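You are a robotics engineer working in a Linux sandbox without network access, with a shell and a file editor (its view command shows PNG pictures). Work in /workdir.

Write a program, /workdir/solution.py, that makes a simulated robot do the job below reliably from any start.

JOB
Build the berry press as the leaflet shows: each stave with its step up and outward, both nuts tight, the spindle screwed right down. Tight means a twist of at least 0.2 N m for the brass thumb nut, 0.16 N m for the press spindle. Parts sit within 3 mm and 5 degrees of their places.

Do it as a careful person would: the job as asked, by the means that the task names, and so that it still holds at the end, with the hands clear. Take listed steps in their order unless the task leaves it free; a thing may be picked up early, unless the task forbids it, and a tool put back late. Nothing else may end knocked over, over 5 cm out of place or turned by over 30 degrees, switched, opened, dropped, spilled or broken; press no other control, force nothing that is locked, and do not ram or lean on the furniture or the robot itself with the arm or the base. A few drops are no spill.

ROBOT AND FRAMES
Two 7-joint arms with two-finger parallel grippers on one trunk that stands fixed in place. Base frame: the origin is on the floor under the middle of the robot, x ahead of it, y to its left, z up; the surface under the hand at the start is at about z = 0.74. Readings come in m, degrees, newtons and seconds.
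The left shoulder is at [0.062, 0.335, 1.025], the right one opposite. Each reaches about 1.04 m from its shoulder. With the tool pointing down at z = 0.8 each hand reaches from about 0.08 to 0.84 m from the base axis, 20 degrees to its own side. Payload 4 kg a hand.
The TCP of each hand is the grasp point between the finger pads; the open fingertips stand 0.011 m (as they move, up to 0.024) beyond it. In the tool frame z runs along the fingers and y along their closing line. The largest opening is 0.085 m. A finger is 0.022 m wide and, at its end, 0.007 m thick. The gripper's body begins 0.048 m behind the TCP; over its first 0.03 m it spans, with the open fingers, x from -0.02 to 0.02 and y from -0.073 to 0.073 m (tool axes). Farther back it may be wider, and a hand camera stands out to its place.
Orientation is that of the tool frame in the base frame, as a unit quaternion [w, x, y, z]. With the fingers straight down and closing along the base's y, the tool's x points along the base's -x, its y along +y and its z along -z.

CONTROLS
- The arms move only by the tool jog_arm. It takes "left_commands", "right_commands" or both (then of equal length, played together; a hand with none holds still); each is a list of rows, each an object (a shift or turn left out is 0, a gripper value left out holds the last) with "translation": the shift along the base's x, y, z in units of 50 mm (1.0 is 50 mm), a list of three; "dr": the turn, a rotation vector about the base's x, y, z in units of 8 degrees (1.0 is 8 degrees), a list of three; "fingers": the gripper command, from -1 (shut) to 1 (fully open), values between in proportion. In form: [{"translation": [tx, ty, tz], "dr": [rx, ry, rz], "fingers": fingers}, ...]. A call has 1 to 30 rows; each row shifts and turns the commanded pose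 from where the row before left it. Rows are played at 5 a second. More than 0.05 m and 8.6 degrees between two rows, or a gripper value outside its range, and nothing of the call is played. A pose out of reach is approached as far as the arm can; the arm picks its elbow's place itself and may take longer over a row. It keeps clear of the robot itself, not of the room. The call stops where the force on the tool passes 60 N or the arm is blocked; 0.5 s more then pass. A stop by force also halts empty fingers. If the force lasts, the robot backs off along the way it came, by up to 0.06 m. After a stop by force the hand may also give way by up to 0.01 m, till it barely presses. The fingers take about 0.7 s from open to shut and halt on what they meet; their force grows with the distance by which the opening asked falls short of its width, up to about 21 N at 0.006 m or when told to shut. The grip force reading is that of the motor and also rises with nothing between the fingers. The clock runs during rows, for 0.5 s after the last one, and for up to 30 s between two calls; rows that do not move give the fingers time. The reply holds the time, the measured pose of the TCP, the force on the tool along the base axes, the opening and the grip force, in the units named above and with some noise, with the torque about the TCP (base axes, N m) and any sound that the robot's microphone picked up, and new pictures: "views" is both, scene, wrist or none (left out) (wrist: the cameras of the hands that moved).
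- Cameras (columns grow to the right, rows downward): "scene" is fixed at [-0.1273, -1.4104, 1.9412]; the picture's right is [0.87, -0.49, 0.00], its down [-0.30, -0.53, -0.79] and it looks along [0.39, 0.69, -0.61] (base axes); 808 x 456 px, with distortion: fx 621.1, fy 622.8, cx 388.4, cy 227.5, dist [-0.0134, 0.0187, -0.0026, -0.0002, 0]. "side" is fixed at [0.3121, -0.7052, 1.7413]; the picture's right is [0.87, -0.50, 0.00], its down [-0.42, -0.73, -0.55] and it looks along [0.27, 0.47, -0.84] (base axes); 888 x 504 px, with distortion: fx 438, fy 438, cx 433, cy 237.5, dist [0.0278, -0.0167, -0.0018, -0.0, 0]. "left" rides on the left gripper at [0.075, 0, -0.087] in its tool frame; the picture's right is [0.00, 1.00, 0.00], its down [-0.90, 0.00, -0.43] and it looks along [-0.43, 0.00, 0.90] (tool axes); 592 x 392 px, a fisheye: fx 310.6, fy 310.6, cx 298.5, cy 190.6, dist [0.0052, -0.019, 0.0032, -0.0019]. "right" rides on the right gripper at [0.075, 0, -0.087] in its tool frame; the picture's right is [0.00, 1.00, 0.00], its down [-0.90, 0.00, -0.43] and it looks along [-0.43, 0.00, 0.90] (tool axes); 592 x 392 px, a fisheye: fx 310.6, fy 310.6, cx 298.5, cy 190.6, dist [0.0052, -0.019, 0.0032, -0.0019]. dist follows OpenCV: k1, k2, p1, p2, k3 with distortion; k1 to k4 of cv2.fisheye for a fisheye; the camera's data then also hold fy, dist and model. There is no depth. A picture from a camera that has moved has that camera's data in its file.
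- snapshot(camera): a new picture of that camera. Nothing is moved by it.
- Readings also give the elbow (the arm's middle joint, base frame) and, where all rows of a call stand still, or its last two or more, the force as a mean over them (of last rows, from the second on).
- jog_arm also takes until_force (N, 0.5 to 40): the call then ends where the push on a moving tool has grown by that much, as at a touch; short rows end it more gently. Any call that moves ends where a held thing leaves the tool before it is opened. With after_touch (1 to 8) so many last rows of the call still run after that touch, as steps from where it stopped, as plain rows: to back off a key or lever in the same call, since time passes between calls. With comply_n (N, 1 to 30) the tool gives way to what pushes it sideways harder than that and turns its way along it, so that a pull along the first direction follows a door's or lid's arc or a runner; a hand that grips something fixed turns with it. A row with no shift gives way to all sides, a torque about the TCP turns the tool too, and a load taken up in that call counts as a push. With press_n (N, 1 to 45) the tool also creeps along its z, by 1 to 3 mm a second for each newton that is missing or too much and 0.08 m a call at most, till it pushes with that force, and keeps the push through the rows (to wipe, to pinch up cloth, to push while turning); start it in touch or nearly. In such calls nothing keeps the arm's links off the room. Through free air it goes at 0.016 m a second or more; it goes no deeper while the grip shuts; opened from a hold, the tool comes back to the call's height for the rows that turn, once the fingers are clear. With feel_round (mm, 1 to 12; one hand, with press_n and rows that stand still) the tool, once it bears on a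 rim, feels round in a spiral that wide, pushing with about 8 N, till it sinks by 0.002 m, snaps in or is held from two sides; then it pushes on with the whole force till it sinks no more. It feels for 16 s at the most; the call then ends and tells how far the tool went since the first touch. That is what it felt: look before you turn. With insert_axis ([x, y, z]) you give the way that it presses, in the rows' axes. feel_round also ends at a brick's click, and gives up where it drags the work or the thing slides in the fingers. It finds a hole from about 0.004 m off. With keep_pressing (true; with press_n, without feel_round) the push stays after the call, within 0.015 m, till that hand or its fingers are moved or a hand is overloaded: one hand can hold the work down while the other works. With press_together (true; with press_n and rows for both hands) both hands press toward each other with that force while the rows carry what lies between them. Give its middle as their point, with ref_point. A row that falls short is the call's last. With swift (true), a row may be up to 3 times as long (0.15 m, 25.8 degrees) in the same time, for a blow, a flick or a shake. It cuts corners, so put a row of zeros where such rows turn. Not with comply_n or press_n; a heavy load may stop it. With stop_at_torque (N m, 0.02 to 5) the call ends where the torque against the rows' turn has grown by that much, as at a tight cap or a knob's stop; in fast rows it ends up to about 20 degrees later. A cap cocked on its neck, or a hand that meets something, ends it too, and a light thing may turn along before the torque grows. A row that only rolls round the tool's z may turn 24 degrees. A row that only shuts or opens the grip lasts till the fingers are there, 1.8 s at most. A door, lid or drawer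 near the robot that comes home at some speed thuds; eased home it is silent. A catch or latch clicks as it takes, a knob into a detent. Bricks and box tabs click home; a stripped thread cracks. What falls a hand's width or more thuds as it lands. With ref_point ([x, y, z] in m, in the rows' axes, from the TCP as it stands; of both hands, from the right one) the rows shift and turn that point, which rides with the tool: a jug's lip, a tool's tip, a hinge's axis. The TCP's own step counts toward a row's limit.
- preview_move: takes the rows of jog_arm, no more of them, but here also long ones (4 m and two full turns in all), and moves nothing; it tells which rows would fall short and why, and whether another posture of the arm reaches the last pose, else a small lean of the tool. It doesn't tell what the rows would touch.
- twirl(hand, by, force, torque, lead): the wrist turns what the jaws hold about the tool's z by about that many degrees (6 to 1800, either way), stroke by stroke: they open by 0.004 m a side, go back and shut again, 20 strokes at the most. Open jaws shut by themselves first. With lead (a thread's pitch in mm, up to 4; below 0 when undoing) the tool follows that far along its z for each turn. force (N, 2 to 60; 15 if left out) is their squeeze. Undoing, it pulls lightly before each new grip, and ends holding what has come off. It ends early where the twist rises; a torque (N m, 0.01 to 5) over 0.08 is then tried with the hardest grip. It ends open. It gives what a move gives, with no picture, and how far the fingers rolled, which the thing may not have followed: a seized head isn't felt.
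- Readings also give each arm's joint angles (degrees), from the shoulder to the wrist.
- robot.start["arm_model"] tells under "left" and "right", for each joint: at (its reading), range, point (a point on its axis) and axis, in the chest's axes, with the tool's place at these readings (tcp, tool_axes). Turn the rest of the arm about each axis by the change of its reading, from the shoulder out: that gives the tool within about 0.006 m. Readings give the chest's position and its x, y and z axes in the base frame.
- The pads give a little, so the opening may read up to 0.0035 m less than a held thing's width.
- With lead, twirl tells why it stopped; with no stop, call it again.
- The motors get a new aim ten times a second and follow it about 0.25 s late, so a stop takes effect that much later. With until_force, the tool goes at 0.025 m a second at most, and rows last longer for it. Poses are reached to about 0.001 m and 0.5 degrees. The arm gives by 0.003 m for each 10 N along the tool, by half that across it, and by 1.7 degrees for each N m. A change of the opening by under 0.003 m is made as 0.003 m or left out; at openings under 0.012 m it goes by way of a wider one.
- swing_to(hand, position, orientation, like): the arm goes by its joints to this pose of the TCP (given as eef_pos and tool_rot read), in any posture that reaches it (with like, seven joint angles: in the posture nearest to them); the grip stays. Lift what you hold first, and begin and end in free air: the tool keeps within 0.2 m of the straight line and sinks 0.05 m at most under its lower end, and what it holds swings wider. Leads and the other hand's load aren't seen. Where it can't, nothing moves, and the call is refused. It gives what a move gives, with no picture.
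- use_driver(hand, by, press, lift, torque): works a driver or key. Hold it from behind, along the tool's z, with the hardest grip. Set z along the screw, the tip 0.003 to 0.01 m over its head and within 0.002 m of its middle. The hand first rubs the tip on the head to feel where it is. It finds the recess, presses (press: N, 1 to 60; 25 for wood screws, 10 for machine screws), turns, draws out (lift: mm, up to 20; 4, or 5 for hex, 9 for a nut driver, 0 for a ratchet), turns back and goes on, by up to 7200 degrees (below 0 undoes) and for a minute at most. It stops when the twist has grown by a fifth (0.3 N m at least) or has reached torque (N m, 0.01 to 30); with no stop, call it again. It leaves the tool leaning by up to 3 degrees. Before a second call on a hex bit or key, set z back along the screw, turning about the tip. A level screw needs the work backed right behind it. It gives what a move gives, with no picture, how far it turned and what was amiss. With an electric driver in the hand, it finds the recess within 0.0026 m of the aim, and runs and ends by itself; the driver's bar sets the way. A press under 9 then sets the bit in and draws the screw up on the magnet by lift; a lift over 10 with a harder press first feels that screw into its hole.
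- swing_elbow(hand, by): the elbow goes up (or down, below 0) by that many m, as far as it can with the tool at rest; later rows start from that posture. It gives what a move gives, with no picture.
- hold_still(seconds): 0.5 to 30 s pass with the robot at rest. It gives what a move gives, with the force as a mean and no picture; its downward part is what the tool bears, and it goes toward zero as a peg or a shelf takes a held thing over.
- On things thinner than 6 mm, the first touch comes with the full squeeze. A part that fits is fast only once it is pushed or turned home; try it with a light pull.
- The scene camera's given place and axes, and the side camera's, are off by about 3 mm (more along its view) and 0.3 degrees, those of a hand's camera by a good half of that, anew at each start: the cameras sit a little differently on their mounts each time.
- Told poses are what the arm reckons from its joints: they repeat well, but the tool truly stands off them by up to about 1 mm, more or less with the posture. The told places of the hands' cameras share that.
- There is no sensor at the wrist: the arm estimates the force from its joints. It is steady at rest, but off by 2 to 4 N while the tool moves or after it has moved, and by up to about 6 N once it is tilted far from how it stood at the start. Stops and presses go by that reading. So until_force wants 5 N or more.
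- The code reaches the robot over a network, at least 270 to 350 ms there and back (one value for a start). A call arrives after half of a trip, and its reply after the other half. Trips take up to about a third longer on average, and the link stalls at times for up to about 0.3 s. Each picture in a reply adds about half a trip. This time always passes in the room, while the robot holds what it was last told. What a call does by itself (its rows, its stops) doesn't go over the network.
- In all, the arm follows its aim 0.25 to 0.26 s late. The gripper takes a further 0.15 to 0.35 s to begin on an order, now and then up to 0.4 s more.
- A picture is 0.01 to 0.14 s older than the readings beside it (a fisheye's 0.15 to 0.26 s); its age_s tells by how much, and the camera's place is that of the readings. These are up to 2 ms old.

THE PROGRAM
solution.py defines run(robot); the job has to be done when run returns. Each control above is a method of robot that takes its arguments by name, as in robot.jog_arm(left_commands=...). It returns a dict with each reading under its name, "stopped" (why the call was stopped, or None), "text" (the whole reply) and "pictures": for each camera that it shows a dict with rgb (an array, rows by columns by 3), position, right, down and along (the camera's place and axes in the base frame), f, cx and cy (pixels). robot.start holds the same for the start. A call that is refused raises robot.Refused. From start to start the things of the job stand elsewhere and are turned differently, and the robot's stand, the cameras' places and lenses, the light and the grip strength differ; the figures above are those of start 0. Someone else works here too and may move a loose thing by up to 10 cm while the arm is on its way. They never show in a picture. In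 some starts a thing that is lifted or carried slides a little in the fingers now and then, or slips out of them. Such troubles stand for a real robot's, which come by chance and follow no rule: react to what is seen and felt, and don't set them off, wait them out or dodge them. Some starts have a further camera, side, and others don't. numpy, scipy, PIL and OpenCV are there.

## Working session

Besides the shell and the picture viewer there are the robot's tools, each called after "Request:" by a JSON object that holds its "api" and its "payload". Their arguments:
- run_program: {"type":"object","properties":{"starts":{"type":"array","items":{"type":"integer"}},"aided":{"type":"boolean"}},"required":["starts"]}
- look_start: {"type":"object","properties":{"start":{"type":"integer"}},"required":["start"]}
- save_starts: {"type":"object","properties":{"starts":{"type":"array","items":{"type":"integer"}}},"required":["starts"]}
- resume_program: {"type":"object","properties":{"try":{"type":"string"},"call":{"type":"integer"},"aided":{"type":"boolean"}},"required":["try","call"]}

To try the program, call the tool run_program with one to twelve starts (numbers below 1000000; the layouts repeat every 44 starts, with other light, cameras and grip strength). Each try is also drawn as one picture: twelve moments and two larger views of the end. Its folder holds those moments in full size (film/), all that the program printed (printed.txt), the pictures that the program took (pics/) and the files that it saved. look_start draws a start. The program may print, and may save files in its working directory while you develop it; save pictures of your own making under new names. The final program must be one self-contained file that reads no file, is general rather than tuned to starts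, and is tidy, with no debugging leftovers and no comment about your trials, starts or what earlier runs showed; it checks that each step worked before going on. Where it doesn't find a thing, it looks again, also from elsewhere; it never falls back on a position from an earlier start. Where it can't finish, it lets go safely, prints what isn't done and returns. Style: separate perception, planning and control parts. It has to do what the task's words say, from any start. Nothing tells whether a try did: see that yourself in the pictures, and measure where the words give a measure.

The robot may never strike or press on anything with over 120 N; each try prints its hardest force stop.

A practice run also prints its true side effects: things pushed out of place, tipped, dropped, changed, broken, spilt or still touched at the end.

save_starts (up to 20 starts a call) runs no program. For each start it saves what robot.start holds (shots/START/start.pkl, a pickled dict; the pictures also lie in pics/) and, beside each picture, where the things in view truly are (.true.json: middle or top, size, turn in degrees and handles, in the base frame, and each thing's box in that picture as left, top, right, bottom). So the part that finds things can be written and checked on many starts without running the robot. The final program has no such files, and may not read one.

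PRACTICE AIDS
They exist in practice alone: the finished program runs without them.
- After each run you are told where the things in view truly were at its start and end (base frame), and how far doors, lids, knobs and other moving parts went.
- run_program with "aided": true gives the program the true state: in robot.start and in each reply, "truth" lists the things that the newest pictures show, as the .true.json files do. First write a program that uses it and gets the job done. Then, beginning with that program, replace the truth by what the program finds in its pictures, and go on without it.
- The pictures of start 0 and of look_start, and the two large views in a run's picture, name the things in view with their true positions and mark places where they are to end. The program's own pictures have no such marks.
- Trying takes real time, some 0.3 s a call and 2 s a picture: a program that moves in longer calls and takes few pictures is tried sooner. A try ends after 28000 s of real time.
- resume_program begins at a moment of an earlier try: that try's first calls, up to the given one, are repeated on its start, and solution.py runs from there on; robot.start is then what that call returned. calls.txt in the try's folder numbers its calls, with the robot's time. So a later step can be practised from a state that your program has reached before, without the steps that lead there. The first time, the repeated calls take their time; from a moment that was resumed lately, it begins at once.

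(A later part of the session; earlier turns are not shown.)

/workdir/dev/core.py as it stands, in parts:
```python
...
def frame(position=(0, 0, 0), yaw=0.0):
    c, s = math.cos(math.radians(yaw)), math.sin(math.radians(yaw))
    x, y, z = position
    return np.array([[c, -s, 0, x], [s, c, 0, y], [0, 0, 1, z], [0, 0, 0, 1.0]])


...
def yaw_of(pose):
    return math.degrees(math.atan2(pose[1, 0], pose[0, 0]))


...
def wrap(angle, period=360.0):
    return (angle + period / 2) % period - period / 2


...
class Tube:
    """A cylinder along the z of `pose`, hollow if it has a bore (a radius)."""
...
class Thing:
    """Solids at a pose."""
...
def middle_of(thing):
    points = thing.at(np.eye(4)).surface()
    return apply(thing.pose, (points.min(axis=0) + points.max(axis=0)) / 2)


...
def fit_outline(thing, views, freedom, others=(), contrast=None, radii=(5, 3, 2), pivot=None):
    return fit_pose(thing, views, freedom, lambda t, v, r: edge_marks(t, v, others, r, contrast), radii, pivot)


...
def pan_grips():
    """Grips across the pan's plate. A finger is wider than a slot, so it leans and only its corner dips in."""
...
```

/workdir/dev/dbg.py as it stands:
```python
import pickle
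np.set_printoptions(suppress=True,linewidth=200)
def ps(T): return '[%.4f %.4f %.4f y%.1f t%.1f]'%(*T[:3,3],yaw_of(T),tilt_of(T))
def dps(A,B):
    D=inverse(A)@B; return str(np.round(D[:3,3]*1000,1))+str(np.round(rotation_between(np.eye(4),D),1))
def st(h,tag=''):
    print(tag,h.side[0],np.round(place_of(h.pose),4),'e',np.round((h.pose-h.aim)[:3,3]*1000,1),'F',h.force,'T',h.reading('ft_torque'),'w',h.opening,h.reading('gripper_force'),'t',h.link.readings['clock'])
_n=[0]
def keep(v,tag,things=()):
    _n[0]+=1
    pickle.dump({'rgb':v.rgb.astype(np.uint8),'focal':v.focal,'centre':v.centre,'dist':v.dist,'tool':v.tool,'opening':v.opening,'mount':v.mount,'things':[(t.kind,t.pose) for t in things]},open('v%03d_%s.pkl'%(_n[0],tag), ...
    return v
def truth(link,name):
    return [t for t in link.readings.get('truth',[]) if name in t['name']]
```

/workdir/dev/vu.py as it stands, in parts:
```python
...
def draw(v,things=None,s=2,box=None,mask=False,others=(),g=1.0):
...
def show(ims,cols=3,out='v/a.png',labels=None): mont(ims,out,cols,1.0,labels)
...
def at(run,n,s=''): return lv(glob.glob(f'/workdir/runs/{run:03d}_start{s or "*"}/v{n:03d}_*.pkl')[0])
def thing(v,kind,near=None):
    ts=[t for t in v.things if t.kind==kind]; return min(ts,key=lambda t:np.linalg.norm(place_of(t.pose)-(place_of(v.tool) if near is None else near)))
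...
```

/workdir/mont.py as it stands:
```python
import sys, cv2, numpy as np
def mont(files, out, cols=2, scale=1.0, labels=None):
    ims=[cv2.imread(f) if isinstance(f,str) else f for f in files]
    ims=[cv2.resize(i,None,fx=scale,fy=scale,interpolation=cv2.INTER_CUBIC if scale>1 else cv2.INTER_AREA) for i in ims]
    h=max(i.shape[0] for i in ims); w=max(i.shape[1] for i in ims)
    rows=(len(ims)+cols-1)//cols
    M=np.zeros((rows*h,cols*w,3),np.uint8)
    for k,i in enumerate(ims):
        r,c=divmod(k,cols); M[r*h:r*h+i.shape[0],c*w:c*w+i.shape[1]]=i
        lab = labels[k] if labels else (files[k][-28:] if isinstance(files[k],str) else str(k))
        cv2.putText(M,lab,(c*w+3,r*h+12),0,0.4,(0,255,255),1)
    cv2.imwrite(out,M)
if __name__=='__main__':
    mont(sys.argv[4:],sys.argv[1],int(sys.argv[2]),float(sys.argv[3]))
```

View /workdir/v/a.png

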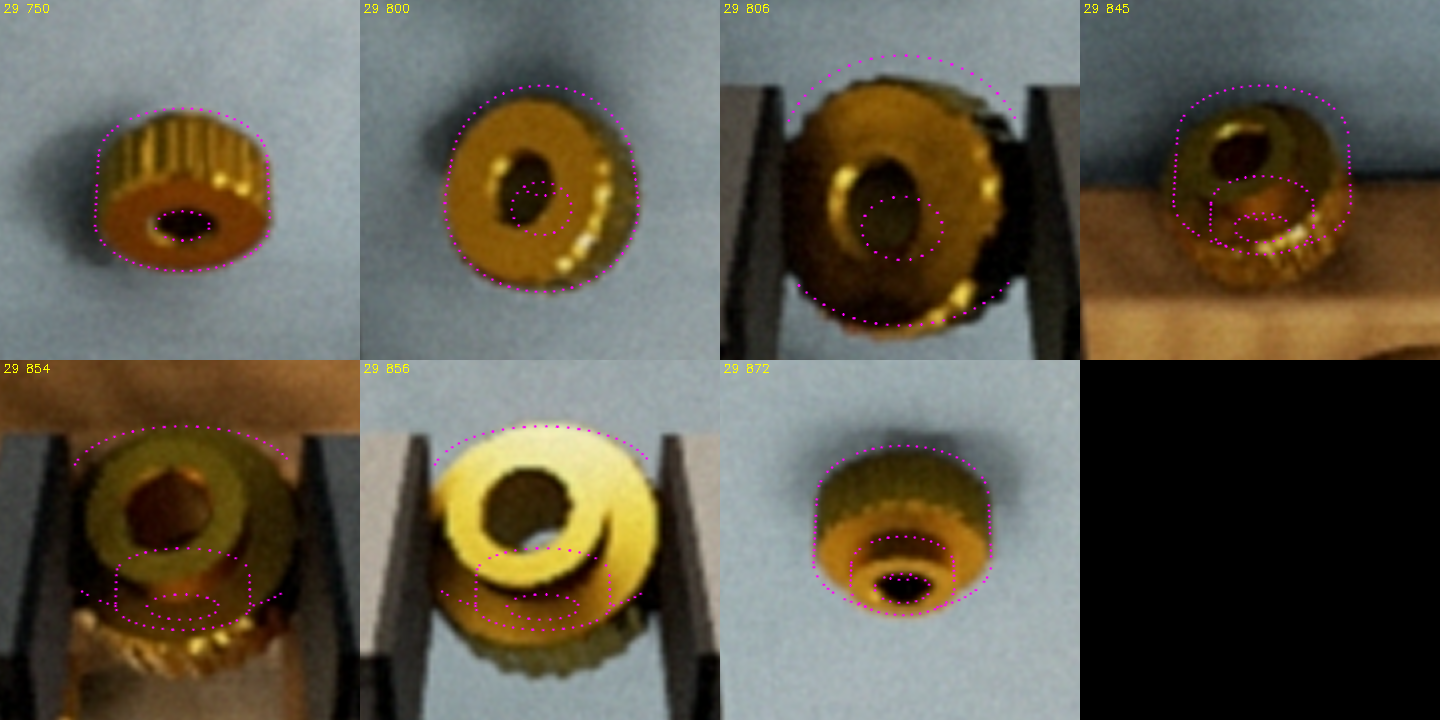

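```bash
cd /workdir
cat src/c_vision.py
```

```text
# =====================================================================================
# Perception
# =====================================================================================

CAMERA = frame((0.075, 0, -0.087)) @ turned((0, -25.5, 0)) @ frame(yaw=90)
WARM = np.array([0.7, 0.2, -0.7])
GREEN = np.array([-0.55, 0.6, -0.55])
BRIGHT = np.array([0.58, 0.58, 0.58])
# A thread makes an outline ragged, so that only this share of it can be found.
SMOOTH_SHARE = {"spindle": 0.7}


class View:
    """One picture of a hand's fisheye camera, with the hand's pose at that moment."""

    def __init__(self, picture, tcp, opening, mount=np.eye(4)):
        self.rgb = np.asarray(picture["rgb"], np.float32)
        self.focal = np.array([picture["f"], picture.get("fy", picture["f"])])
        self.centre = np.array([picture["cx"], picture["cy"]])
        self.dist = np.asarray(picture["dist"], float)
        u, _, vt = np.linalg.svd(np.array([picture["right"], picture["down"], picture["along"]]).T)
        self.tool = frame(tcp)
        self.tool[:3, :3] = u @ vt @ CAMERA[:3, :3].T
        self.opening, self.mount = opening, mount
        self._free = None

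    @property
    def pose(self):
        return self.tool @ CAMERA @ self.mount

    @property
    def eye(self):
        return place_of(self.pose)

    def _stretch(self, angle):
        square = angle * angle
        k = self.dist
        return 1 + square * (k[0] + square * (k[1] + square * (k[2] + square * k[3])))

    def project(self, points, pose=None):
        q = apply(inverse(self.pose if pose is None else pose), points)
        r = np.maximum(np.hypot(q[..., 0], q[..., 1]), 1e-12)
        angle = np.minimum(np.arctan2(r, q[..., 2]), 1.4)
        return q[..., :2] * (angle * self._stretch(angle) / r)[..., None] * self.focal + self.centre

    def rays(self, pixels):
        flat = (np.asarray(pixels, float) - self.centre) / self.focal
        r = np.maximum(np.linalg.norm(flat, axis=-1), 1e-12)
        angle = r
        for _ in range(6):
            angle = r / self._stretch(np.minimum(angle, 1.4))
        local = np.concatenate([flat * (np.sin(angle) / r)[..., None], np.cos(angle)[..., None]], axis=-1)
        return local @ self.pose[:3, :3].T

    def on_level(self, pixels, z):
        rays = self.rays(pixels)
        return self.eye + rays * ((z - self.eye[2]) / np.minimum(rays[..., 2], -1e-3))[..., None]

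    @property
    def free(self):
        """1 where the picture shows the room, 0 on the own fingers and beyond the lens."""
        if self._free is None:
            height, width = self.rgb.shape[:2]
            covered = np.ones((height, width), np.uint8)
            cv2.circle(covered, tuple(int(c) for c in self.centre), int(1.04 * self.focal[0]), 0, -1)
            solids = gripper(self.tool, self.opening).solids
            for group in (solids[:1], solids[1:4], solids[4:5], solids[5:8]):
                self.blot(covered, np.vstack([apply(self.tool @ s.pose, s.surface(0.02)) for s in group]))
            covered[int(self.centre[1] + 0.53 * self.focal[1]):] = 1
            self._free = 1 - cv2.dilate(covered, np.ones((5, 5), np.uint8)).astype(np.float32)
        return self._free

    def silhouette(self, thing):
        covered = np.zeros(self.rgb.shape[:2], np.uint8)
        for solid in thing.solids:
            self.blot(covered, apply(thing.pose @ solid.pose, solid.surface(0.01)))
        return cv2.dilate(covered, np.ones((3, 3), np.uint8))

    def blot(self, mask, points):
        """Marks the convex hull of these points in a mask of the picture's size."""
        cv2.fillConvexPoly(mask, cv2.convexHull(np.round(self.project(points)).astype(np.int32)), 1)

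    @staticmethod
    def sample(image, pixels):
        """The image at these pixels; zero beyond its borders."""
        pixels = np.asarray(pixels, np.float32)
        count = pixels[..., 0].size
        grid = np.zeros((max(1, -(-count // 1024)) * 1024, 2), np.float32)
        grid[:count] = pixels.reshape(-1, 2)
        values = cv2.remap(image, grid.reshape(-1, 1024, 2), None, cv2.INTER_LINEAR)
        return values.reshape(-1, *image.shape[2:])[:count].reshape(pixels.shape[:-1] + image.shape[2:])

    def shows(self, points, things=()):
        """Which of the points are in the picture and hidden by none of the things."""
        seen = self.sample(self.free, self.project(points)) > 0.99
        sight = points - self.eye
        short = 1 - 0.001 / np.linalg.norm(sight, axis=1)
        for thing in things:
            seen &= thing.entries(self.eye, sight).min(axis=0) > short
        return seen


def nudge(step):
    """A small change of pose from three shifts and a rotation vector."""
    return frame(step[:3]) @ turned(step[3:])


def visible_outline(thing, view, others):
    """Points on the thing's silhouette, about one for every two pixels of it, with their image normals pointing inward."""
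    spacing = max(0.0012, 0.007 * np.linalg.norm(place_of(thing.pose) - view.eye))
    points, normals = [np.zeros((0, 3))], [np.zeros((0, 2))]
    for solid in thing.solids:
        place = thing.pose @ solid.pose
        rows = solid.outline(apply(inverse(place), view.eye), spacing) if solid.paint else []
        if not len(rows):
            continue
        point = apply(place, rows[:, 0])
        tangent, inward = rows[:, 1] @ place[:3, :3].T, rows[:, 2] @ place[:3, :3].T
        keep = view.shows(point - 0.0002 * inward, [thing, *others])
        behind = thing.entries(view.eye, point - 0.0006 * inward - view.eye)
        for other, entry in zip(thing.solids, behind):
            if other is not solid and other.paint == solid.paint:
                keep &= ~np.isfinite(entry)
        pixel = view.project(point)
        along = view.project(point + 0.1 * spacing * tangent) - pixel
        normal = unit(np.stack([-along[:, 1], along[:, 0]], axis=1))
        normal *= np.where(np.sum(normal * (view.project(point + 1e-4 * inward) - pixel), axis=1) < 0, -1, 1)[:, None]
        counts = np.diff(np.cumsum(keep * np.minimum(2, 5 * np.linalg.norm(along, axis=1))).round(), prepend=0).astype(int)
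        points.append(point.repeat(counts, axis=0))
        normals.append(normal.repeat(counts, axis=0))
    return np.vstack(points), np.vstack(normals)


def find_edges(view, pixels, normals, radius, contrast):
    """The strongest colour step along each normal: its offset in pixels and its strength."""
    offsets = np.arange(-radius - 1.5, radius + 1.75, 0.5)
    line = pixels[:, None] + offsets[None, :, None] * normals[:, None]
    along = np.stack([normals[:, 1], -normals[:, 0]], axis=1)[:, None]
    profile = sum(view.sample(view.rgb, line + t * along) for t in (-1, 0, 1)) / 3
    change = profile[:, 4:] + profile[:, 3:-1] - profile[:, 1:-3] - profile[:, :-4]
    strength = np.linalg.norm(change, axis=2) / 2
    if contrast is not None:
        strength *= np.clip(3 * (change @ contrast) / (2 * strength + 1e-6), 0, 1)
    free = view.sample(view.free, line) > 0.99
    strength *= free[:, 4:] & free[:, :-4]
    offsets = offsets[2:-2]
    inner = strength[:, 1:-1]
    peaks = inner * ((inner >= strength[:, :-2]) & (inner > strength[:, 2:]))
    best = np.argmax(np.sqrt(peaks) * np.exp(-0.3 * (offsets[1:-1] / radius) ** 2), axis=1)
    rows = np.arange(len(pixels))
    a, b, c = strength[rows, best], strength[rows, best + 1], strength[rows, best + 2]
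    fine = np.clip(0.5 * (a - c) / np.minimum(a - 2 * b + c, -1e-6), -0.5, 0.5)
    return offsets[best + 1] + 0.5 * fine, peaks[rows, best]


def spot_map(view, size, place):
    """How much each pixel looks like the middle of a dark spot of this size near the place."""
    sigma = max(0.9, 0.3 * view.focal[0] * size / np.linalg.norm(place - view.eye))
    grey = np.log(view.rgb.mean(axis=2) + 8)
    return cv2.GaussianBlur(grey, (0, 0), 2.2 * sigma) - cv2.GaussianBlur(grey, (0, 0), sigma)


def find_spots(view, points, size, radius):
    """The pixel of a dark spot of this size near each point, and how distinct it is."""
    depth = spot_map(view, size, points.mean(axis=0))
    span = np.arange(-radius - 1, radius + 2)
    window = np.round(view.project(points))[:, None, None] + np.stack(np.meshgrid(span, span), axis=-1)
    values = view.sample(depth, window)
    rows = np.arange(len(points))
    i, j = np.unravel_index(values[:, 1:-1, 1:-1].reshape(len(points), -1).argmax(axis=1), (len(span) - 2,) * 2)
    i, j = i + 1, j + 1
    top = values[rows, i, j]
    fine, is_peak = [], np.ones(len(points), bool)
    for a, c in ((values[rows, i, j - 1], values[rows, i, j + 1]), (values[rows, i - 1, j], values[rows, i + 1, j])):
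        fine.append(np.clip(0.5 * (a - c) / np.minimum(a - 2 * top + c, -1e-6), -0.5, 0.5))
        is_peak &= (top >= a) & (top >= c)
    return window[rows, i, j] + np.stack(fine, axis=1), top * is_peak


class Fit:
    """A fitted pose; support is the share of the expected marks that were found in their places."""

    def __init__(self, pose, support, count):
        self.pose, self.support, self.count = pose, support, count

    def good(self, support=0.5, count=12):
        return self.support >= support and self.count >= count


def edge_marks(thing, view, others, radius, contrast):
    points, normals = visible_outline(thing, view, others)
    if not len(points):
        return points, normals, normals, np.zeros(0)
    pixels = view.project(points)
    offset, strength = find_edges(view, pixels, normals, radius, contrast)
    return points, pixels + offset[:, None] * normals, normals, np.clip((strength - 6) / 18, 0, 1)


def spot_marks(thing, view, others, radius, spots, size):
    points = apply(thing.pose, spots)
    points = points[view.shows(points + 0.0005 * thing.pose[:3, 2], [thing, *others])]
    if not len(points):
        return points, np.zeros((0, 2)), np.zeros((0, 2)), np.zeros(0)
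    pixels, depth = find_spots(view, points, size, int(math.ceil(radius)))
    normals = np.repeat(np.eye(2), len(points), axis=0)
    return np.tile(points, (2, 1)), np.tile(pixels, (2, 1)), normals, np.tile(np.clip((depth - 0.015) / 0.03, 0, 1), 2)


def fit_pose(thing, views, freedom, marks, radii=(5, 3, 2), pivot=None):
    """Moves the thing till its marks lie where the pictures show them.

    `marks(thing, view, radius)` gives points, the pixels found for them, the directions in
    which these count, and weights. `freedom` is how far the thing may be expected to shift
    and turn, along and about the axes of `pivot`.
    """
    pivot = thing.pose if pivot is None else pivot
    freedom, back = np.array(freedom, float), inverse(pivot)
    free, state = np.flatnonzero(freedom), np.zeros(6)
    support, count = 0.0, 0

    def motion(values):
        return pivot @ nudge(values * freedom) @ back

    for radius in radii:
        now = motion(state)
        found = [marks(thing.at(now @ thing.pose), view, radius) for view in views]
        weights = np.concatenate([f[3] for f in found])
        count = len(weights)
        if count < 4:
            break

        def misses(values):
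            move = motion(values) @ inverse(now)
            return np.concatenate([np.sum((view.project(apply(move, points)) - pixels) * normals, axis=1)
                                   for view, (points, pixels, normals, _) in zip(views, found)])

        for scale in (0.6 * radius, 0.4 * radius, 0.25 * radius, 0.25 * radius):
            miss = misses(state)
            slopes = np.stack([(misses(state + 1e-3 * np.eye(6)[k]) - miss) / 1e-3 for k in free], axis=1)
            weighted = slopes * (weights / (1 + (miss / scale) ** 2) ** 2)[:, None]
            state[free] -= np.linalg.solve(weighted.T @ slopes + np.eye(len(free)), weighted.T @ miss + state[free])
        support = float(np.mean((np.abs(misses(state)) < 1.0) & (weights > 0.2)))
    return Fit(motion(state) @ thing.pose, support / SMOOTH_SHARE.get(thing.kind, 1), count)


def fit_outline(thing, views, freedom, others=(), contrast=None, radii=(5, 3, 2), pivot=None):
    return fit_pose(thing, views, freedom, lambda t, v, r: edge_marks(t, v, others, r, contrast), radii, pivot)


def fit_holes(pan, views, freedom, others=(), radii=(3, 2), pivot=None):
    return fit_pose(pan, views, freedom, lambda t, v, r: spot_marks(t, v, others, r, PAN_HOLES, 0.003), radii, pivot)


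def search_holes(pan, view):
    """The pan, shifted by up to 15 mm and turned by up to 24 degrees so that its holes fall on dark spots."""
    depth = np.clip(spot_map(view, 0.003, place_of(pan.pose)), -0.05, 0.08) * view.free
    span = np.arange(-0.015, 0.0151, 0.00075)
    shifts = np.stack(np.meshgrid(span, span, [0]), axis=-1).reshape(-1, 1, 3)
    turns = np.arange(-24, 25, 2)
    scores = np.array([view.sample(depth, view.project(apply(pan.pose, shifts + apply(frame(yaw=turn), PAN_HOLES)))).sum(axis=1)
                       for turn in turns])
    turn, shift = np.unravel_index(scores.argmax(), scores.shape)
    return pan.at(pan.pose @ frame(shifts[shift, 0], turns[turn]))


def calibrate_mount(views, pan, others):
    """The camera's true seat on the hand, from views of the pan's holes with the hand turned."""
    seen = []
    for view in views:
        fit = fit_holes(search_holes(pan, view), [view], (0.004, 0.004, 0.002, 0, 0, 3), others)
        if fit.good(0.7, 40):
            points = apply(fit.pose, PAN_HOLES)
            shown = view.shows(points + 0.0005 * UP, [pan.at(fit.pose), *others])
            seen.append((view, PAN_HOLES[shown], find_spots(view, points[shown], 0.003, 2)[0]))
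            pan = pan.at(frame((*fit.pose[:2, 3], pan.pose[2, 3]), yaw_of(fit.pose)))
    if len(seen) < 3:
        raise Trouble("the pan's holes were not seen well enough")
    spread = np.array([0.002, 0.002, 0.003, 0.2, 0.2, 0.2])

    def pan_pose(x):
        return pan.pose @ frame((x[6] * 0.001, x[7] * 0.001, 0), x[8])

    def misses(x):
        mount = nudge(x[:6] * spread)
        return np.concatenate([(view.project(apply(pan_pose(x), holes), view.tool @ CAMERA @ mount) - pixels).ravel()
                               for view, holes, pixels in seen] + [0.7 * x[:6]])

    best = least_squares(misses, least_squares(misses, np.zeros(9)).x, loss="soft_l1", f_scale=0.5).x
    return nudge(best[:6] * spread), pan_pose(best)
```

```bash
cd /workdir; cat dev/dims.py | head -40; cat > /tmp/t1.py <<'E'
from vu import *
def nut(h=0.016,c=0.0065,r=0.007,R=0.013):
    return [Tube(R,(c,h),"brass"),Tube(r,(0,c),"collar"),Tube(R-0.0005,(h-0.0001,h),"face",bore=0.0045),Tube(R-0.0005,(c,c+0.0001),"under"),Tube(r,(0,0.0001),"end",bore=0.0045)]
ims=[]
for n,fr in ((872,(0.002,0.002,0,0,0,0)),(750,(0.002,0.002,0.002,5,5,5)),(704,(0.002,0.002,0,0,0,0))):
    v=at(61,n,29); t=thing(v,'nut')
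    best=None
    for h,c,r in itertools.product((0.014,0.015,0.016,0.017),(0.004,0.005,0.006,0.007),(0.006,0.007,0.008)):
        pose=t.pose@frame((0,0,0.016-h)) if n!=704 else t.pose
        th=Thing('nut',pose,nut(h,c,r)); f=fit_outline(th,[v],fr,(),None,(5,3,2),frame(middle_of(t)))
        if best is None or f.support>best[0]: best=(f.support,h,c,r,th.at(f.pose))
        if f.support>0.8: print(n,h,c,r,'%.2f'%f.support,f.count)
    print(n,best[:4],ps(best[4].pose))
    ims+= [draw(v,[best[4]],7,(middle_of(t),32,32)),draw(v,[],7,(middle_of(t),32,32))]
show(ims[::2]+ims[1::2],3)
E
cd dev; PYTHONPATH=$PYTHONPATH:. python3 /tmp/t1.py
```

```text
from vu import *
def fit_dims(make,x0,views,contrast=None,radii=(12,8,5,3,2,2),others=()):
    """make(x)->Thing ; numeric"""
    x=np.array(x0,float)
    for r in radii:
        t=make(x); data=[]
        for v in views:
            # per-solid local coordinates scaled by half sizes
            for k,s in enumerate(t.solids):
                if not s.paint: continue
                one=Thing(t.kind,t.pose,[copy.copy(q) for q in t.solids])
                for j,q in enumerate(one.solids):
                    if j!=k: q.paint=None
                P,px,n,w=edge_marks(one,v,others,r,contrast)
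                if len(P): data.append((v,k,apply(inverse(t.pose@s.pose),P)/s.half,px,n,w))
        def res(y):
            tt=make(y)
            return np.concatenate([w*np.sum((v.project(apply(tt.pose@tt.solids[k].pose,L*tt.solids[k].half))-px)*n,1) for v,k,L,px,n,w in data]+[(y-x0)*1e-3])
        s=least_squares(res,x,loss='cauchy',f_scale=0.3*r,diff_step=1e-4); x=s.x
    return x,np.mean(np.abs(s.fun)<1),make(x)
if __name__=='__main__':
    vs=[lv(f) for f in fl(24,'')]
    B=vs[4:8]
    def beam(x): return Thing('beam',frame((x[0]/1e3,x[1]/1e3,0.74),x[2]),[Box((-x[3]/1e3,x[3]/1e3),(-x[4]/1e3,x[4]/1e3),(0,x[5]/1e3),'green')])
    x,s,t=fit_dims(beam,[350,56,73,120,16,18],B+[vs[3],vs[8]],GREEN); print(np.round(x,2),s)
    # holes
    for y in (-0.1,0,0.1):
        A=np.zeros((3,3)); b=np.zeros(3)
        for v in B:
            p=apply(t.pose,[(y,0,x[5]/1e3)])
            if not v.shows(p)[0]: continue
            u,_=find_spots(v,p,0.0095,6); d=v.rays(u)[0]; M=np.eye(3)-np.outer(d,d); A+=M; b+=M@v.eye
        print(np.round(apply(inverse(t.pose),np.linalg.solve(A,b))*1000,2))
    def nut(x): return Thing('nut',frame((x[0]/1e3,x[1]/1e3,0.74)),[Tube(x[2]/1e3,(0,x[3]/1e3),'brass')])
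    ns=[]
    for p in ((439,-140.6),(476,-187)):
        x2,s,tn=fit_dims(nut,[*p,12.5,14],vs[8:],WARM,(6,4,3,2)); print(np.round(x2,2),s); ns.append(tn)
    def sp(x):
        x=x/1e3
        return Thing('spindle',frame((x[0],x[1],0.74+x[3]),x[2]*1e3)@turned((0,x[4]*1e3,0)),[Tube(x[5],(0,x[6]),'a'),Tube(x[7],(x[6],x[8]),'b'),Tube(x[9],(-x[10],x[10]),'c',pose=frame((0,0,x[11]))@ALONG_Y)])
872 0.015 0.005 0.008 0.85 212
872 (0.8537735849056604, 0.015, 0.005, 0.008) [0.4335 -0.7310 0.7550 y-137.8 t180.0]
750 0.014 0.004 0.006 0.91 163
750 0.014 0.004 0.007 0.91 163
750 0.014 0.004 0.008 0.91 163
750 0.014 0.005 0.006 0.80 162
750 0.014 0.005 0.007 0.81 162
750 0.014 0.005 0.008 0.85 181
750 0.015 0.005 0.006 0.91 162
750 0.015 0.005 0.007 0.90 163
750 0.015 0.005 0.008 0.92 180
750 0.015 0.006 0.006 0.81 162
750 0.015 0.006 0.007 0.82 178
750 0.015 0.006 0.008 0.83 186
750 0.016 0.004 0.008 0.82 175
750 0.016 0.005 0.007 0.81 173
750 0.016 0.005 0.008 0.83 180
750 0.016 0.006 0.006 0.90 164
750 0.016 0.006 0.007 0.92 177
750 0.016 0.006 0.008 0.88 185
750 0.016 0.007 0.006 0.81 176
750 0.016 0.007 0.007 0.83 181
750 0.017 0.005 0.007 0.80 172
750 0.017 0.006 0.006 0.80 172
750 0.017 0.006 0.007 0.84 176
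750 0.017 0.007 0.006 0.92 177
750 0.017 0.007 0.007 0.88 183
750 (0.9222222222222223, 0.015, 0.005, 0.008) [0.4335 -0.2255 0.7448 y12.3 t46.0]
704 (0.7413793103448276, 0.014, 0.004, 0.006) [0.4417 -0.2508 0.7400 y-0.0 t0.0]
```

View /workdir/v/a.png

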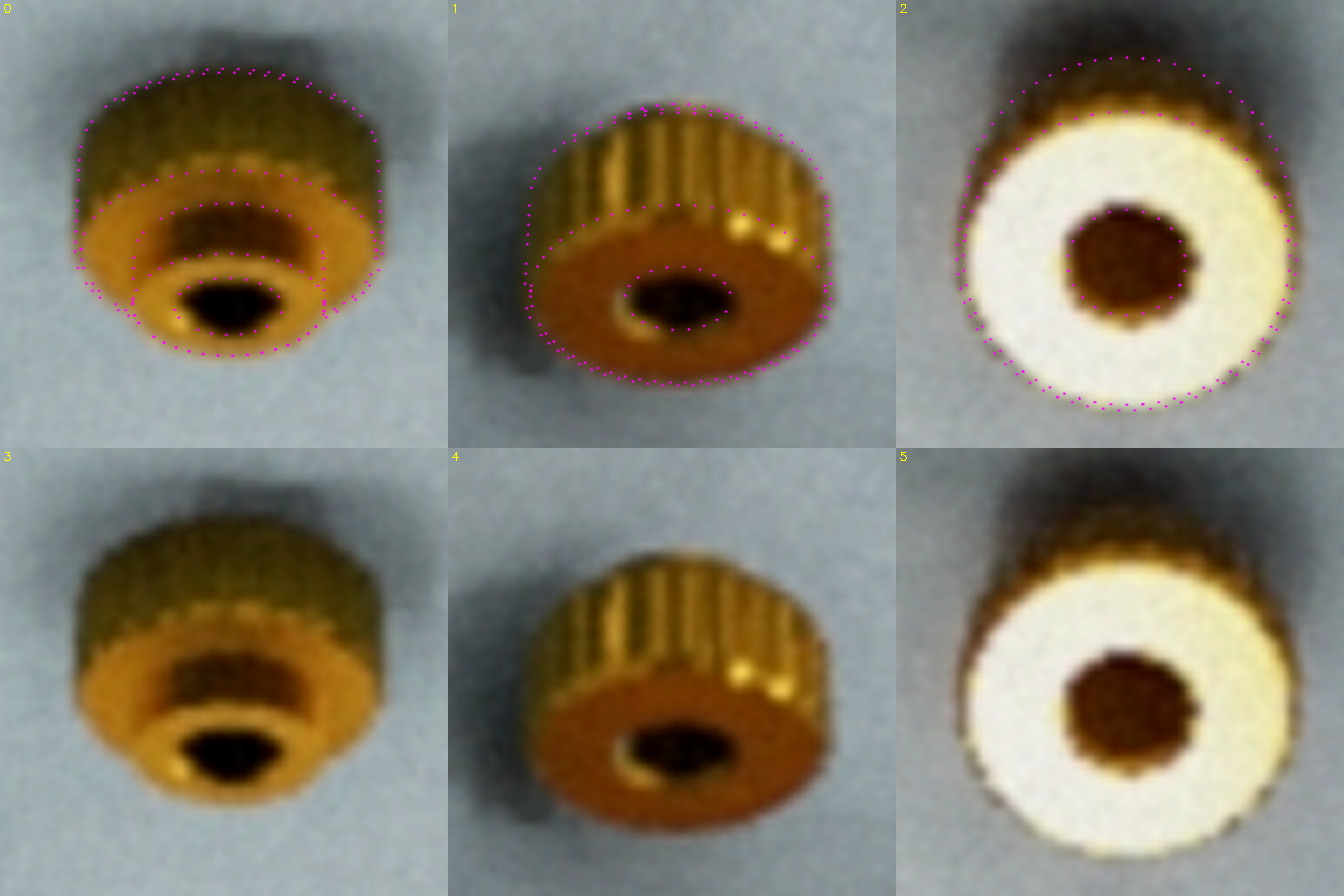

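```bash
cd /workdir; cat dev/t8.py | head -30; grep -H "hunt nut" runs/0{59,60,61}_*/log.txt | cut -c1-130 | sed 's/runs.//; s/.log.txt//' | awk '{print $1,$4,$5,$6,$7,$8,$9}' | tr '\n' ';'; ls runs/058_*/ | head -30; cat dev/ed.py
```

```text
from vu import *
ims=[]
def vs_between(run,s,a,b):
    fs=sorted(glob.glob(f'/workdir/runs/{run:03d}_start{s}/v*.pkl'),key=lambda f:int(os.path.basename(f)[1:].split('_')[0]))
    return [lv(f) for f in fs if a<=int(os.path.basename(f)[1:].split('_')[0])<=b]
if __name__=='__main__':
    run,s,tag,a,b=int(sys.argv[1]),int(sys.argv[2]),sys.argv[3],int(sys.argv[4]),int(sys.argv[5]); name=sys.argv[6]
    S,d=state(run,s,tag); t=S[name]; W=int(sys.argv[7]) if len(sys.argv)>7 else 90
    for v in vs_between(run,s,a,b): ims.append(draw(v,[t],200/W,box=(middle_of(t),W),others=S.others(name)))
    show(ims,4,out='v/b.png')
059_start18:[804] 10 [0.4651 0.0841 0.9403 y-88.6 t156.5];059_start18:[814] 13 [0.4699 0.0716 0.9370 y134.1 t124.1];059_start18:[845] 10 NONE 22s   ;059_start18:[854] 13 NONE 14s   ;059_start18:[883] 10 [0.4597 0.0806 0.9248 y-33.1 t49.6];059_start18:[894] 13 [0.4674 0.0874 0.9408 y111.6 t137.3];059_start18:[926] 10 [0.4602 0.0814 0.9358 y-33.0 t128.4];059_start18:[936] 13 [0.4698 0.0722 0.9277 y164.2 t62.1];059_start18:[1058] 10 [0.4867 0.3393 0.7400 y-170.1 t0.0];059_start18:[1069] 13 [0.4869 0.3394 0.7400 y87.4 t0.0];059_start18:[1117] 10 [0.4716 0.2186 0.7399 y115.4 t8.8];059_start18:[1128] 13 [0.4726 0.2207 0.7400 y10.8 t0.0];059_start18:[1172] 10 [0.4561 0.1525 0.7516 y16.2 t92.9];059_start18:[1182] 13 [0.4550 0.1530 0.7518 y-93.4 t95.2];059_start19:[1142] 10 [0.5408 -0.0928 0.7680 y-60.0 t0.0];059_start19:[1151] 13 [0.5404 -0.0927 0.7680 y-125.0 t0.0];059_start3:[700] 10 [0.4814 -0.1080 0.9403 y-48.3 t132.7];059_start3:[709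] 13 [0.4729 -0.0918 0.9277 y-131.5 t73.0];059_start3:[736] 3 [0.4765 -0.2131 0.7597 y-68.0 t145.3];059_start3:[760] 2 [0.4786 -0.2010 0.7560 y58.2 t180.0];059_start3:[787] 10 [0.4789 -0.2009 0.7560 y-105.1 t180.0];059_start3:[796] 13 [0.4784 -0.2008 0.7560 y71.7 t180.0];059_start3:[823] 10 [0.4797 -0.2012 0.7560 y-85.0 t180.0];059_start3:[832] 13 [0.4786 -0.2013 0.7560 y27.3 t180.0];059_start3:[860] 10 [0.4790 -0.2016 0.7560 y-165.0 t180.0];059_start3:[869] 13 [0.4785 -0.2012 0.7560 y96.0 t180.0];059_start3:[897] 10 [0.4793 -0.2009 0.7560 y-170.0 t180.0];059_start3:[906] 13 [0.4783 -0.2008 0.7560 y6.8 t180.0];059_start3:[933] 10 [0.4794 -0.2012 0.7560 y-175.1 t180.0];059_start3:[942] 13 [0.4784 -0.2013 0.7560 y132.3 t180.0];059_start3:[971] 10 [0.4788 -0.2013 0.7560 y30.0 t180.0];059_start3:[980] 13 [0.4784 -0.2011 0.7560 y-23.2 t180.0];061_start29:[738] 10 [0.4391 -0.2218 0.7560 y130.0 t180.0];061_start29:[747] 13 [0.4332 -0.2262 0.7444 y11.4 t48.8];061_start29:[783] 10 [0.4447 -0.2254 0.7400 y-165.0 t0.0];061_start29:[792] 13 [0.4438 -0.2255 0.7400 y-115.0 t0.0];061_start29:[833] 10 [0.4507 -0.1853 0.7560 y-150.0 t180.0];061_start29:[842] 13 [0.4504 -0.1856 0.7560 y-180.0 t180.0];061_start29:[869] 3 [0.4349 -0.7307 0.7560 y-137.8 t180.0];061_start29:[904] 10 [0.4233 -0.7337 0.7560 y-45.0 t180.0];061_start29:[913] 13 [0.4237 -0.7359 0.7560 y141.4 t180.0];061_start29:[951] 10 [0.4199 -0.7381 0.7560 y-45.0 t180.0];061_start29:[960] 13 [0.4200 -0.7381 0.7560 y-89.8 t180.0];061_start29:[998] 10 [0.4227 -0.7325 0.7560 y114.9 t180.0];061_start29:[1007] 13 [0.4228 -0.7324 0.7560 y76.0 t180.0];061_start29:[1046] 10 [0.4248 -0.7273 0.7560 y40.0 t180.0];061_start29:[1055] 13 [0.4244 -0.7283 0.7560 y111.9 t180.0];061_start29:[1082] 3 [0.4086 -0.7079 0.7560 y180.0 t180.0];061_start29:[1105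] 3 [0.4036 -0.7130 0.7560 y-156.6 t180.0];runs/058_start10/:
calls.txt
film
film.png
log.txt
pics
printed.txt
s_0.pkl
s_1.pkl
s_2.pkl
s_3.pkl
s_data.pkl
solution.py
v007_l.pkl
v009_l.pkl
v011_l.pkl
v013_l.pkl
v015_l.pkl
v020_r.pkl
v022_r.pkl
v024_r.pkl
v026_r.pkl
v028_r.pkl
v033_l.pkl
v035_l.pkl
v037_l.pkl
v041_r.pkl
v043_r.pkl
v045_r.pkl
v050_l.pkl
def sub(f,a,b,n=1):
    import glob
    f=glob.glob('/workdir/src/%s_*.py'%f)[0] if len(f)==1 else f
    s=open(f).read(); assert s.count(a)>=1,(f,a); assert n!=1 or s.count(a)==1,('many',f,a); open(f,'w').write(s.replace(a,b))
def cut(f,a,b,new):
    import glob
    f=glob.glob('/workdir/src/%s_*.py'%f)[0]
    s=open(f).read(); i=s.index(a); j=s.index(b,i+1) if b else len(s); open(f,'w').write(s[:i]+new+s[j:])
```

```bash
cd /workdir; sed -n 95,275p src/a_geometry.py
```

```text
def heading(yaw):
    return np.array([math.cos(math.radians(yaw)), math.sin(math.radians(yaw)), 0.0])


def bearing(vector):
    return math.degrees(math.atan2(vector[1], vector[0]))


def unit(vectors):
    return vectors / np.maximum(np.linalg.norm(vectors, axis=-1, keepdims=True), 1e-12)


def ring(radius, z, count, first=0.0):
    angles = np.radians(first) + np.arange(count) * 2 * np.pi / count
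    return np.stack([radius * np.cos(angles), radius * np.sin(angles), np.full(count, z)], axis=1)


def steps(low, high, spacing):
    return np.linspace(low, high, max(2, int(math.ceil((high - low) / spacing)) + 1))


def ramp(values, low, high):
    return np.clip((values - low) / (high - low), 0, 1)


def inset(corners, points):
    """How far inside a convex polygon the points lie, seen from above."""
    middle, depths = corners.mean(axis=0), []
    for a, b in zip(corners, np.roll(corners, 1, axis=0)):
        normal = unit(np.array([a[1] - b[1], b[0] - a[0]]))
        depths.append((points[..., :2] - a) @ normal * np.sign((middle - a) @ normal))
    return np.min(depths, axis=0)


def blend(start, end, share):
    """A pose on the way between two upright ones."""
    return frame(place_of(start) + share * (place_of(end) - place_of(start)),
                 yaw_of(start) + share * wrap(yaw_of(end) - yaw_of(start)))


def _slab(origin, direction, half):
    direction = np.where(np.abs(direction) < 1e-12, 1e-12, direction)
    a, b = (-half - origin) / direction, (half - origin) / direction
    return np.minimum(a, b), np.maximum(a, b)


def _barrel(origin, direction, radius):
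    a = np.maximum(direction[:, 0] ** 2 + direction[:, 1] ** 2, 1e-18)
    b = direction[:, :2] @ origin[:2]
    root = np.sqrt(np.maximum(b * b - a * (origin[:2] @ origin[:2] - radius ** 2), 0))
    return (-b - root) / a, (-b + root) / a


class Box:
    """A cuboid between bounds along the axes of `pose`, which is given in its part's frame."""

    def __init__(self, xs, ys, zs, paint=None, pose=np.eye(4)):
        bounds = np.array([xs, ys, zs], float)
        self.half = np.abs(bounds[:, 1] - bounds[:, 0]) / 2
        self.pose = pose @ frame(bounds.mean(axis=1))
        self.paint = paint

    def distance(self, points):
        over = np.abs(points) - self.half
        return np.linalg.norm(np.maximum(over, 0), axis=-1) + np.minimum(over.max(axis=-1), 0)

    def entry(self, origin, directions):
        """Multiples of `directions` at which rays enter; inf where they miss."""
        near, far = _slab(origin, directions, self.half)
        near, far = near.max(axis=1), far.min(axis=1)
        return np.where((near < far) & (far > 0), near, np.inf)

    @functools.lru_cache(maxsize=2000)
    def surface(self, spacing):
        axes = [steps(-h, h, spacing) for h in self.half]
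        points = np.stack(np.meshgrid(*axes), axis=-1).reshape(-1, 3)
        return points[(np.abs(points) >= self.half - 1e-9).any(axis=1)]

    def outline(self, eye, spacing):
        """Points on the silhouette, its direction there, and the way into the solid."""
        rows = []
        axes = np.eye(3)
        for face, side in itertools.permutations(range(3), 2):
            along = 3 - face - side
            for sign in (-1, 1):
                if abs(eye[face]) <= self.half[face] or sign * eye[side] > self.half[side]:
                    continue
                corner = axes[face] * self.half[face] * np.sign(eye[face]) + axes[side] * self.half[side] * sign
                reach = self.half[along] - min(0.0015, 0.4 * self.half[along])
                rows += [(corner + axes[along] * t, axes[along], -sign * axes[side])
                         for t in steps(-reach, reach, spacing)]
        return np.array(rows).reshape(-1, 3, 3)


class Tube:
    """A cylinder along the z of `pose`, hollow if it has a bore (a radius)."""

    def __init__(self, radius, zs, paint=None, bore=0.0, pose=np.eye(4)):
        self.radius, self.bore, self.paint = radius, bore, paint
        self.half = np.array([radius, radius, abs(zs[1] - zs[0]) / 2])
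        self.pose = pose @ frame((0, 0, (zs[0] + zs[1]) / 2))

    def distance(self, points):
        r = np.hypot(points[..., 0], points[..., 1])
        across = np.maximum(r - self.radius, self.bore - r) if self.bore else r - self.radius
        over = np.abs(points[..., 2]) - self.half[2]
        return np.hypot(np.maximum(across, 0), np.maximum(over, 0)) + np.minimum(np.maximum(across, over), 0)

    def entry(self, origin, directions):
        near, far = _slab(origin[2], directions[:, 2], self.half[2])
        a, b = _barrel(origin, directions, self.radius)
        near, far = np.maximum(near, a), np.minimum(far, b)
        if self.bore:
            a, b = _barrel(origin, directions, self.bore)
            near = np.where((a < near) & (near < b), b, near)
        return np.where((near < far) & (far > 0), near, np.inf)

    @functools.lru_cache(maxsize=2000)
    def surface(self, spacing):
        radii = steps(self.bore, self.radius, spacing)
        heights = steps(-self.half[2], self.half[2], spacing)
        circles = {(r, z) for r in radii for z in (heights[0], heights[-1])} | {(self.radius, z) for z in heights}
        return np.vstack([ring(r, z, max(1 if r == 0 else 6, int(2 * np.pi * r / spacing)))
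                          for r, z in sorted(circles)])

    def outline(self, eye, spacing):
        rows = []
        level = math.hypot(eye[0], eye[1])
        for z in (-self.half[2], self.half[2]):
            cap_seen = eye[2] * np.sign(z) > self.half[2]
            for radius, sense in ((self.radius, 1), (self.bore, -1)):
                if radius == 0 or (sense < 0 and not cap_seen):
                    continue
                for out in ring(1.0, 0.0, max(16, int(2 * np.pi * radius / spacing))):
                    wall_seen = sense * (out @ eye - radius) > 0
                    point, tangent = radius * out + z * UP, np.array([-out[1], out[0], 0.0])
                    if cap_seen and (not wall_seen or (sense < 0 and self.bore < 0.01)):
                        rows.append((point, tangent, -sense * out))
                    elif wall_seen and not cap_seen:
                        rows.append((point, tangent, -np.sign(z) * UP))
        if level > self.radius:
            spread = math.degrees(math.acos(self.radius / level))
            for out in (heading(bearing(eye) + spread), heading(bearing(eye) - spread)):
                rows += [(self.radius * out + z * UP, UP, -out)
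                         for z in 0.85 * steps(-self.half[2], self.half[2], spacing)]
        return np.array(rows).reshape(-1, 3, 3)


class Thing:
    """Solids at a pose."""

    def __init__(self, kind, pose, solids=None):
        self.kind, self.pose = kind, pose
        self.solids = SHAPES[kind] if solids is None else solids

    def at(self, pose):
        return Thing(self.kind, pose, self.solids)

    def distance(self, points):
        return np.min([s.distance(apply(inverse(self.pose @ s.pose), points)) for s in self.solids], axis=0)

    def entries(self, eye, directions):
        """One row for each solid: where the rays from `eye` enter it."""
        rows = []
        for solid in self.solids:
            back = inverse(self.pose @ solid.pose)
            rows.append(solid.entry(apply(back, eye), directions @ back[:3, :3].T))
        return np.array(rows)

    def surface(self, spacing=0.008):
        return np.vstack([apply(self.pose @ s.pose, s.surface(spacing)) for s in self.solids])


def joined(main, *more):
    """Several things as one, at the pose of the first."""
    solids = list(main.solids)
    for thing in more:
        for solid in map(copy.copy, thing.solids):
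            solid.pose = inverse(main.pose) @ thing.pose @ solid.pose
            solids.append(solid)
    return Thing(main.kind, main.pose, solids)
```

```bash
cd /workdir; f() { echo "### $1"; grep -v "TRUTH\|no free way for the hand\|] fit \|saved\|touch \[0. 0. 0" runs/061_start$1/log.txt | cut -c1-190 | awk -F'[][]' "\$2>=$2 && \$2<=$3"; }; f 23 528 548; f 23 562 660; f 5 470 484; cat > /tmp/t1.py <<'E'
from vu import *
ims=[];L=[]
for n in (552,554,561):
    v=at(61,n,23); t=thing(v,'beam')
    ims.append(draw(v,[t],1)); L.append('%d'%(n)); print(ps(v.tool),ps(t.pose))
v=at(61,131,31); t=thing(v,'pan'); print(ps(t.pose))
for g in pan_grips():
    p=t.pose@g.pose
    if abs(wrap(yaw_of(p)-79.5))<5: print(ps(p))
show(ims,3,labels=L)
E
cd dev; PYTHONPATH=$PYTHONPATH:. python3 /tmp/t1.py
```

```text
### 23
[528] locate_held beam 1 [-0.   0.  -0.1][-0.   0.1  0. ] 0.94 261 <measure_load
[531] locate_held beam 1 [ 0. -0.  0.][ 0. -0.  0.] 0.88 261 <measure_load
[532] touch [-0. -0. -9.] True went -4.2 [0.4492 0.0189 0.9308 y88.8 t0.2] [ 0.9 -0.4 -1.8]
[533] locate_held beam 1 [0.  0.  0.1][ 0.  -0.1  0. ] 0.92 261 <measure_load
[537] locate_held beam 1 [0.  0.  0.1][-0.  -0.1  0. ] 0.95 261 <measure_load
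[538] touch [-0. -0. -9.] True went -3.8 [0.4517 0.0188 0.9308 y88.8 t0.3] [-1.2  0.4 -1.2]
[539] locate_held beam 1 [ 0.  0. -0.][-0. -0.  0.] 0.95 260 <measure_load
[543] locate_held beam 1 [-0.  -0.   0.1][0.  0.1 0. ] 0.94 260 <measure_load
[544] touch [-0. -0. -9.] True went -4.1 [0.4528 0.0190 0.9311 y88.9 t0.5] [ 0.8  0.4 -0.5]
[545] locate_held beam 1 [ 0. -0.  0.][ 0. -0.  0.] 0.93 261 <measure_load
### 23
[563] touch [ 0.  0. 40.] False went 40.5 [0.4494 0.0226 0.9757 y88.9 t2.2] [ 0.   0.3 -3.1]
[565] locate_held beam 1 [-0.1 -0.5  1.5][0.1 0.  0. ] 0.83 259 <measure_load
[567] touch [ -0.  -0. -70.] True went -58.8 [0.4737 0.3391 0.7415 y179.6 t3.8] [ 0.1 -0.6 -2. ]
[594] survey  MISSING ['beam']
[594] hunt beam 10 [0.4674 0.3386 0.7400 y179.6 t0.0] mid [0.467 0.339 0.751] 5s
[604] hunt beam 13 [0.4672 0.3384 0.7400 y179.6 t0.0] mid [0.467 0.338 0.751] 17s
[604] == step 18 the beam
[609] locate base 2 [-0.1  0.1  0. ][ 0.   0.  -0.1] 0.71 646 <measure
[612] locate beam 1 [-0.6  0.6  0. ][0.  0.  0.1] 0.75 371 <measure
[614] touch [  0.   0. -22.] False went -22.1 [0.4677 0.3377 0.7660 y-0.6 t179.9] [1.1 0.8 1.3]
[614] grip beam left [0.4677 0.3379 0.7659 y-0.3 t180.0] lean0
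[615] opening 0.034
[617] locate_held beam 1 [ 0.1  0.6 -1.3][-0.1 -0.3 -0.1] 0.98 263 <measure_load
[619] locate_held beam 1 [-0.1 -0.1  0. ][ 0.   0.3 -0.1] 0.94 263 <measure_load
[619] locate base 1 [-0.3 -1.3  0. ][0.  0.  0.1] 0.93 243 <line_up
[625] locate_held beam 1 [-0.   0.   0.1][-0.  0. -0.] 0.92 263 <measure_load
[626] touch [-0. -0. -9.] False went -9.4 [0.4504 0.0196 0.9255 y88.4 t0.2] [ 0.5 -0.2 -1.7]
[627] locate_held beam 1 [ 0.  0. -0.][-0.  -0.1  0. ] 0.93 263 <measure_load
[628] touch [-0. -0. -7.] False went -7.1 [0.4503 0.0197 0.9185 y88.4 t0.2] [ 0.8 -0.2 -0.7]
[635] locate_hanging beam 2 [ 1.4 -0.2 -1.7][ 1.  -0.2  0.2] 0.72 591 <drop_in
[635] == step 19 starting nut 1
[641] locate base 2 [-0.5 -1.4  0. ][0.  0.  0.4] 0.88 453 <measure
[644] locate nut 1 [-0.   1.6  0. ][0. 0. 0.] 0.84 99 <measure
[650] touch [  0.   0. -22.] False went -22.8 [0.3294 -0.2421 0.7658 y29.9 t179.8] [-0.1 -0.3  1.7]
[650] grip nut 1 right [0.3292 -0.2420 0.7661 y30.0 t180.0] lean0
[651] opening 0.024
[653] locate_held nut 1 [-0.6 -0.5 -0.1][-0. -0.  0.] 0.84 93 <measure_load
[655] locate_held nut 1 [ 0.2 -0.1 -0. ][ 0. -0.  0.] 0.48 92 <measure_load
[655] locate base 1 [-0.1  0.1  0. ][ 0.  0. -0.] 0.85 155 <line_up
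[658] touch [ -0.   -0.  -12.5] False went -12.4 [0.4488 -0.0790 0.9228 y-0.9 t0.2] [-0.9 -0.1  1.3]
[659] touch [-0.  -0.  -7.8] True went -1.4 [0.4488 -0.0793 0.9214 y-0.9 t0.1] [-0.1  0.4  2.3]
### 5
[470] touch [  0.   0. -22.] False went -22.3 [0.4146 0.4558 0.8526 y26.2 t179.7] [1.3 1.3 0.3]
[470] grip post 2 left [0.4143 0.4554 0.8525 y26.2 t180.0] lean0
[471] opening 0.0276
[473] locate_held post 1 [-1.2 -1.1 -5. ][ 0.8 -1.5  0. ] 0.88 164 <measure_load
[475] locate_held post 1 [-0.1  1.3  0.1][0.6 0.  0. ] 0.62 161 <measure_load
[475] locate base 1 [ 0.8 -2.9  0. ][ 0.   0.  -0.1] 0.77 273 <line_up
[481] touch [ -0.  -0. -15.] False went -14.9 [0.4379 -0.0794 0.9208 y-91.7 t0.4] [ 0.   1.1 -0.6]
[482] touch [  -0.    -0.  -158.8] True went -46.4 [0.4372 -0.0778 0.8744 y-91.6 t0.2] [-1.8  2.7 -4.3]
[483] touch [  -0.    -0.  -112.4] True went -2.8 [0.4370 -0.0778 0.8716 y-91.6 t0.2] [-0.2  2.9 -3.9]
[484] touch [  -0.    -0.  -109.6] True went -26.0 [0.4363 -0.0772 0.8456 y-91.6 t0.2] [-0.2  3.9 -1.2]
[484] TROUBLE the post 2 does not go all the way down < persist go fit_post insert bottom_out
[0.4531 0.0217 0.9623 y-91.2 t179.7] [0.4524 0.0212 0.9351 y88.9 t0.8]
[0.4532 0.0216 0.9581 y-91.2 t179.7] [0.4526 0.0211 0.9311 y88.9 t1.3]
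[0.4508 0.0231 0.9614 y-91.2 t179.7] [0.4505 0.0226 0.9352 y88.9 t2.3]
[0.4137 0.3848 0.7400 y-118.6 t0.0]
[0.4133 0.3826 0.7729 y79.4 t150.0]
[0.4142 0.3870 0.7729 y79.4 t150.0]
[0.4133 0.3824 0.7730 y79.4 t140.0]
[0.4142 0.3872 0.7730 y79.4 t140.0]
```

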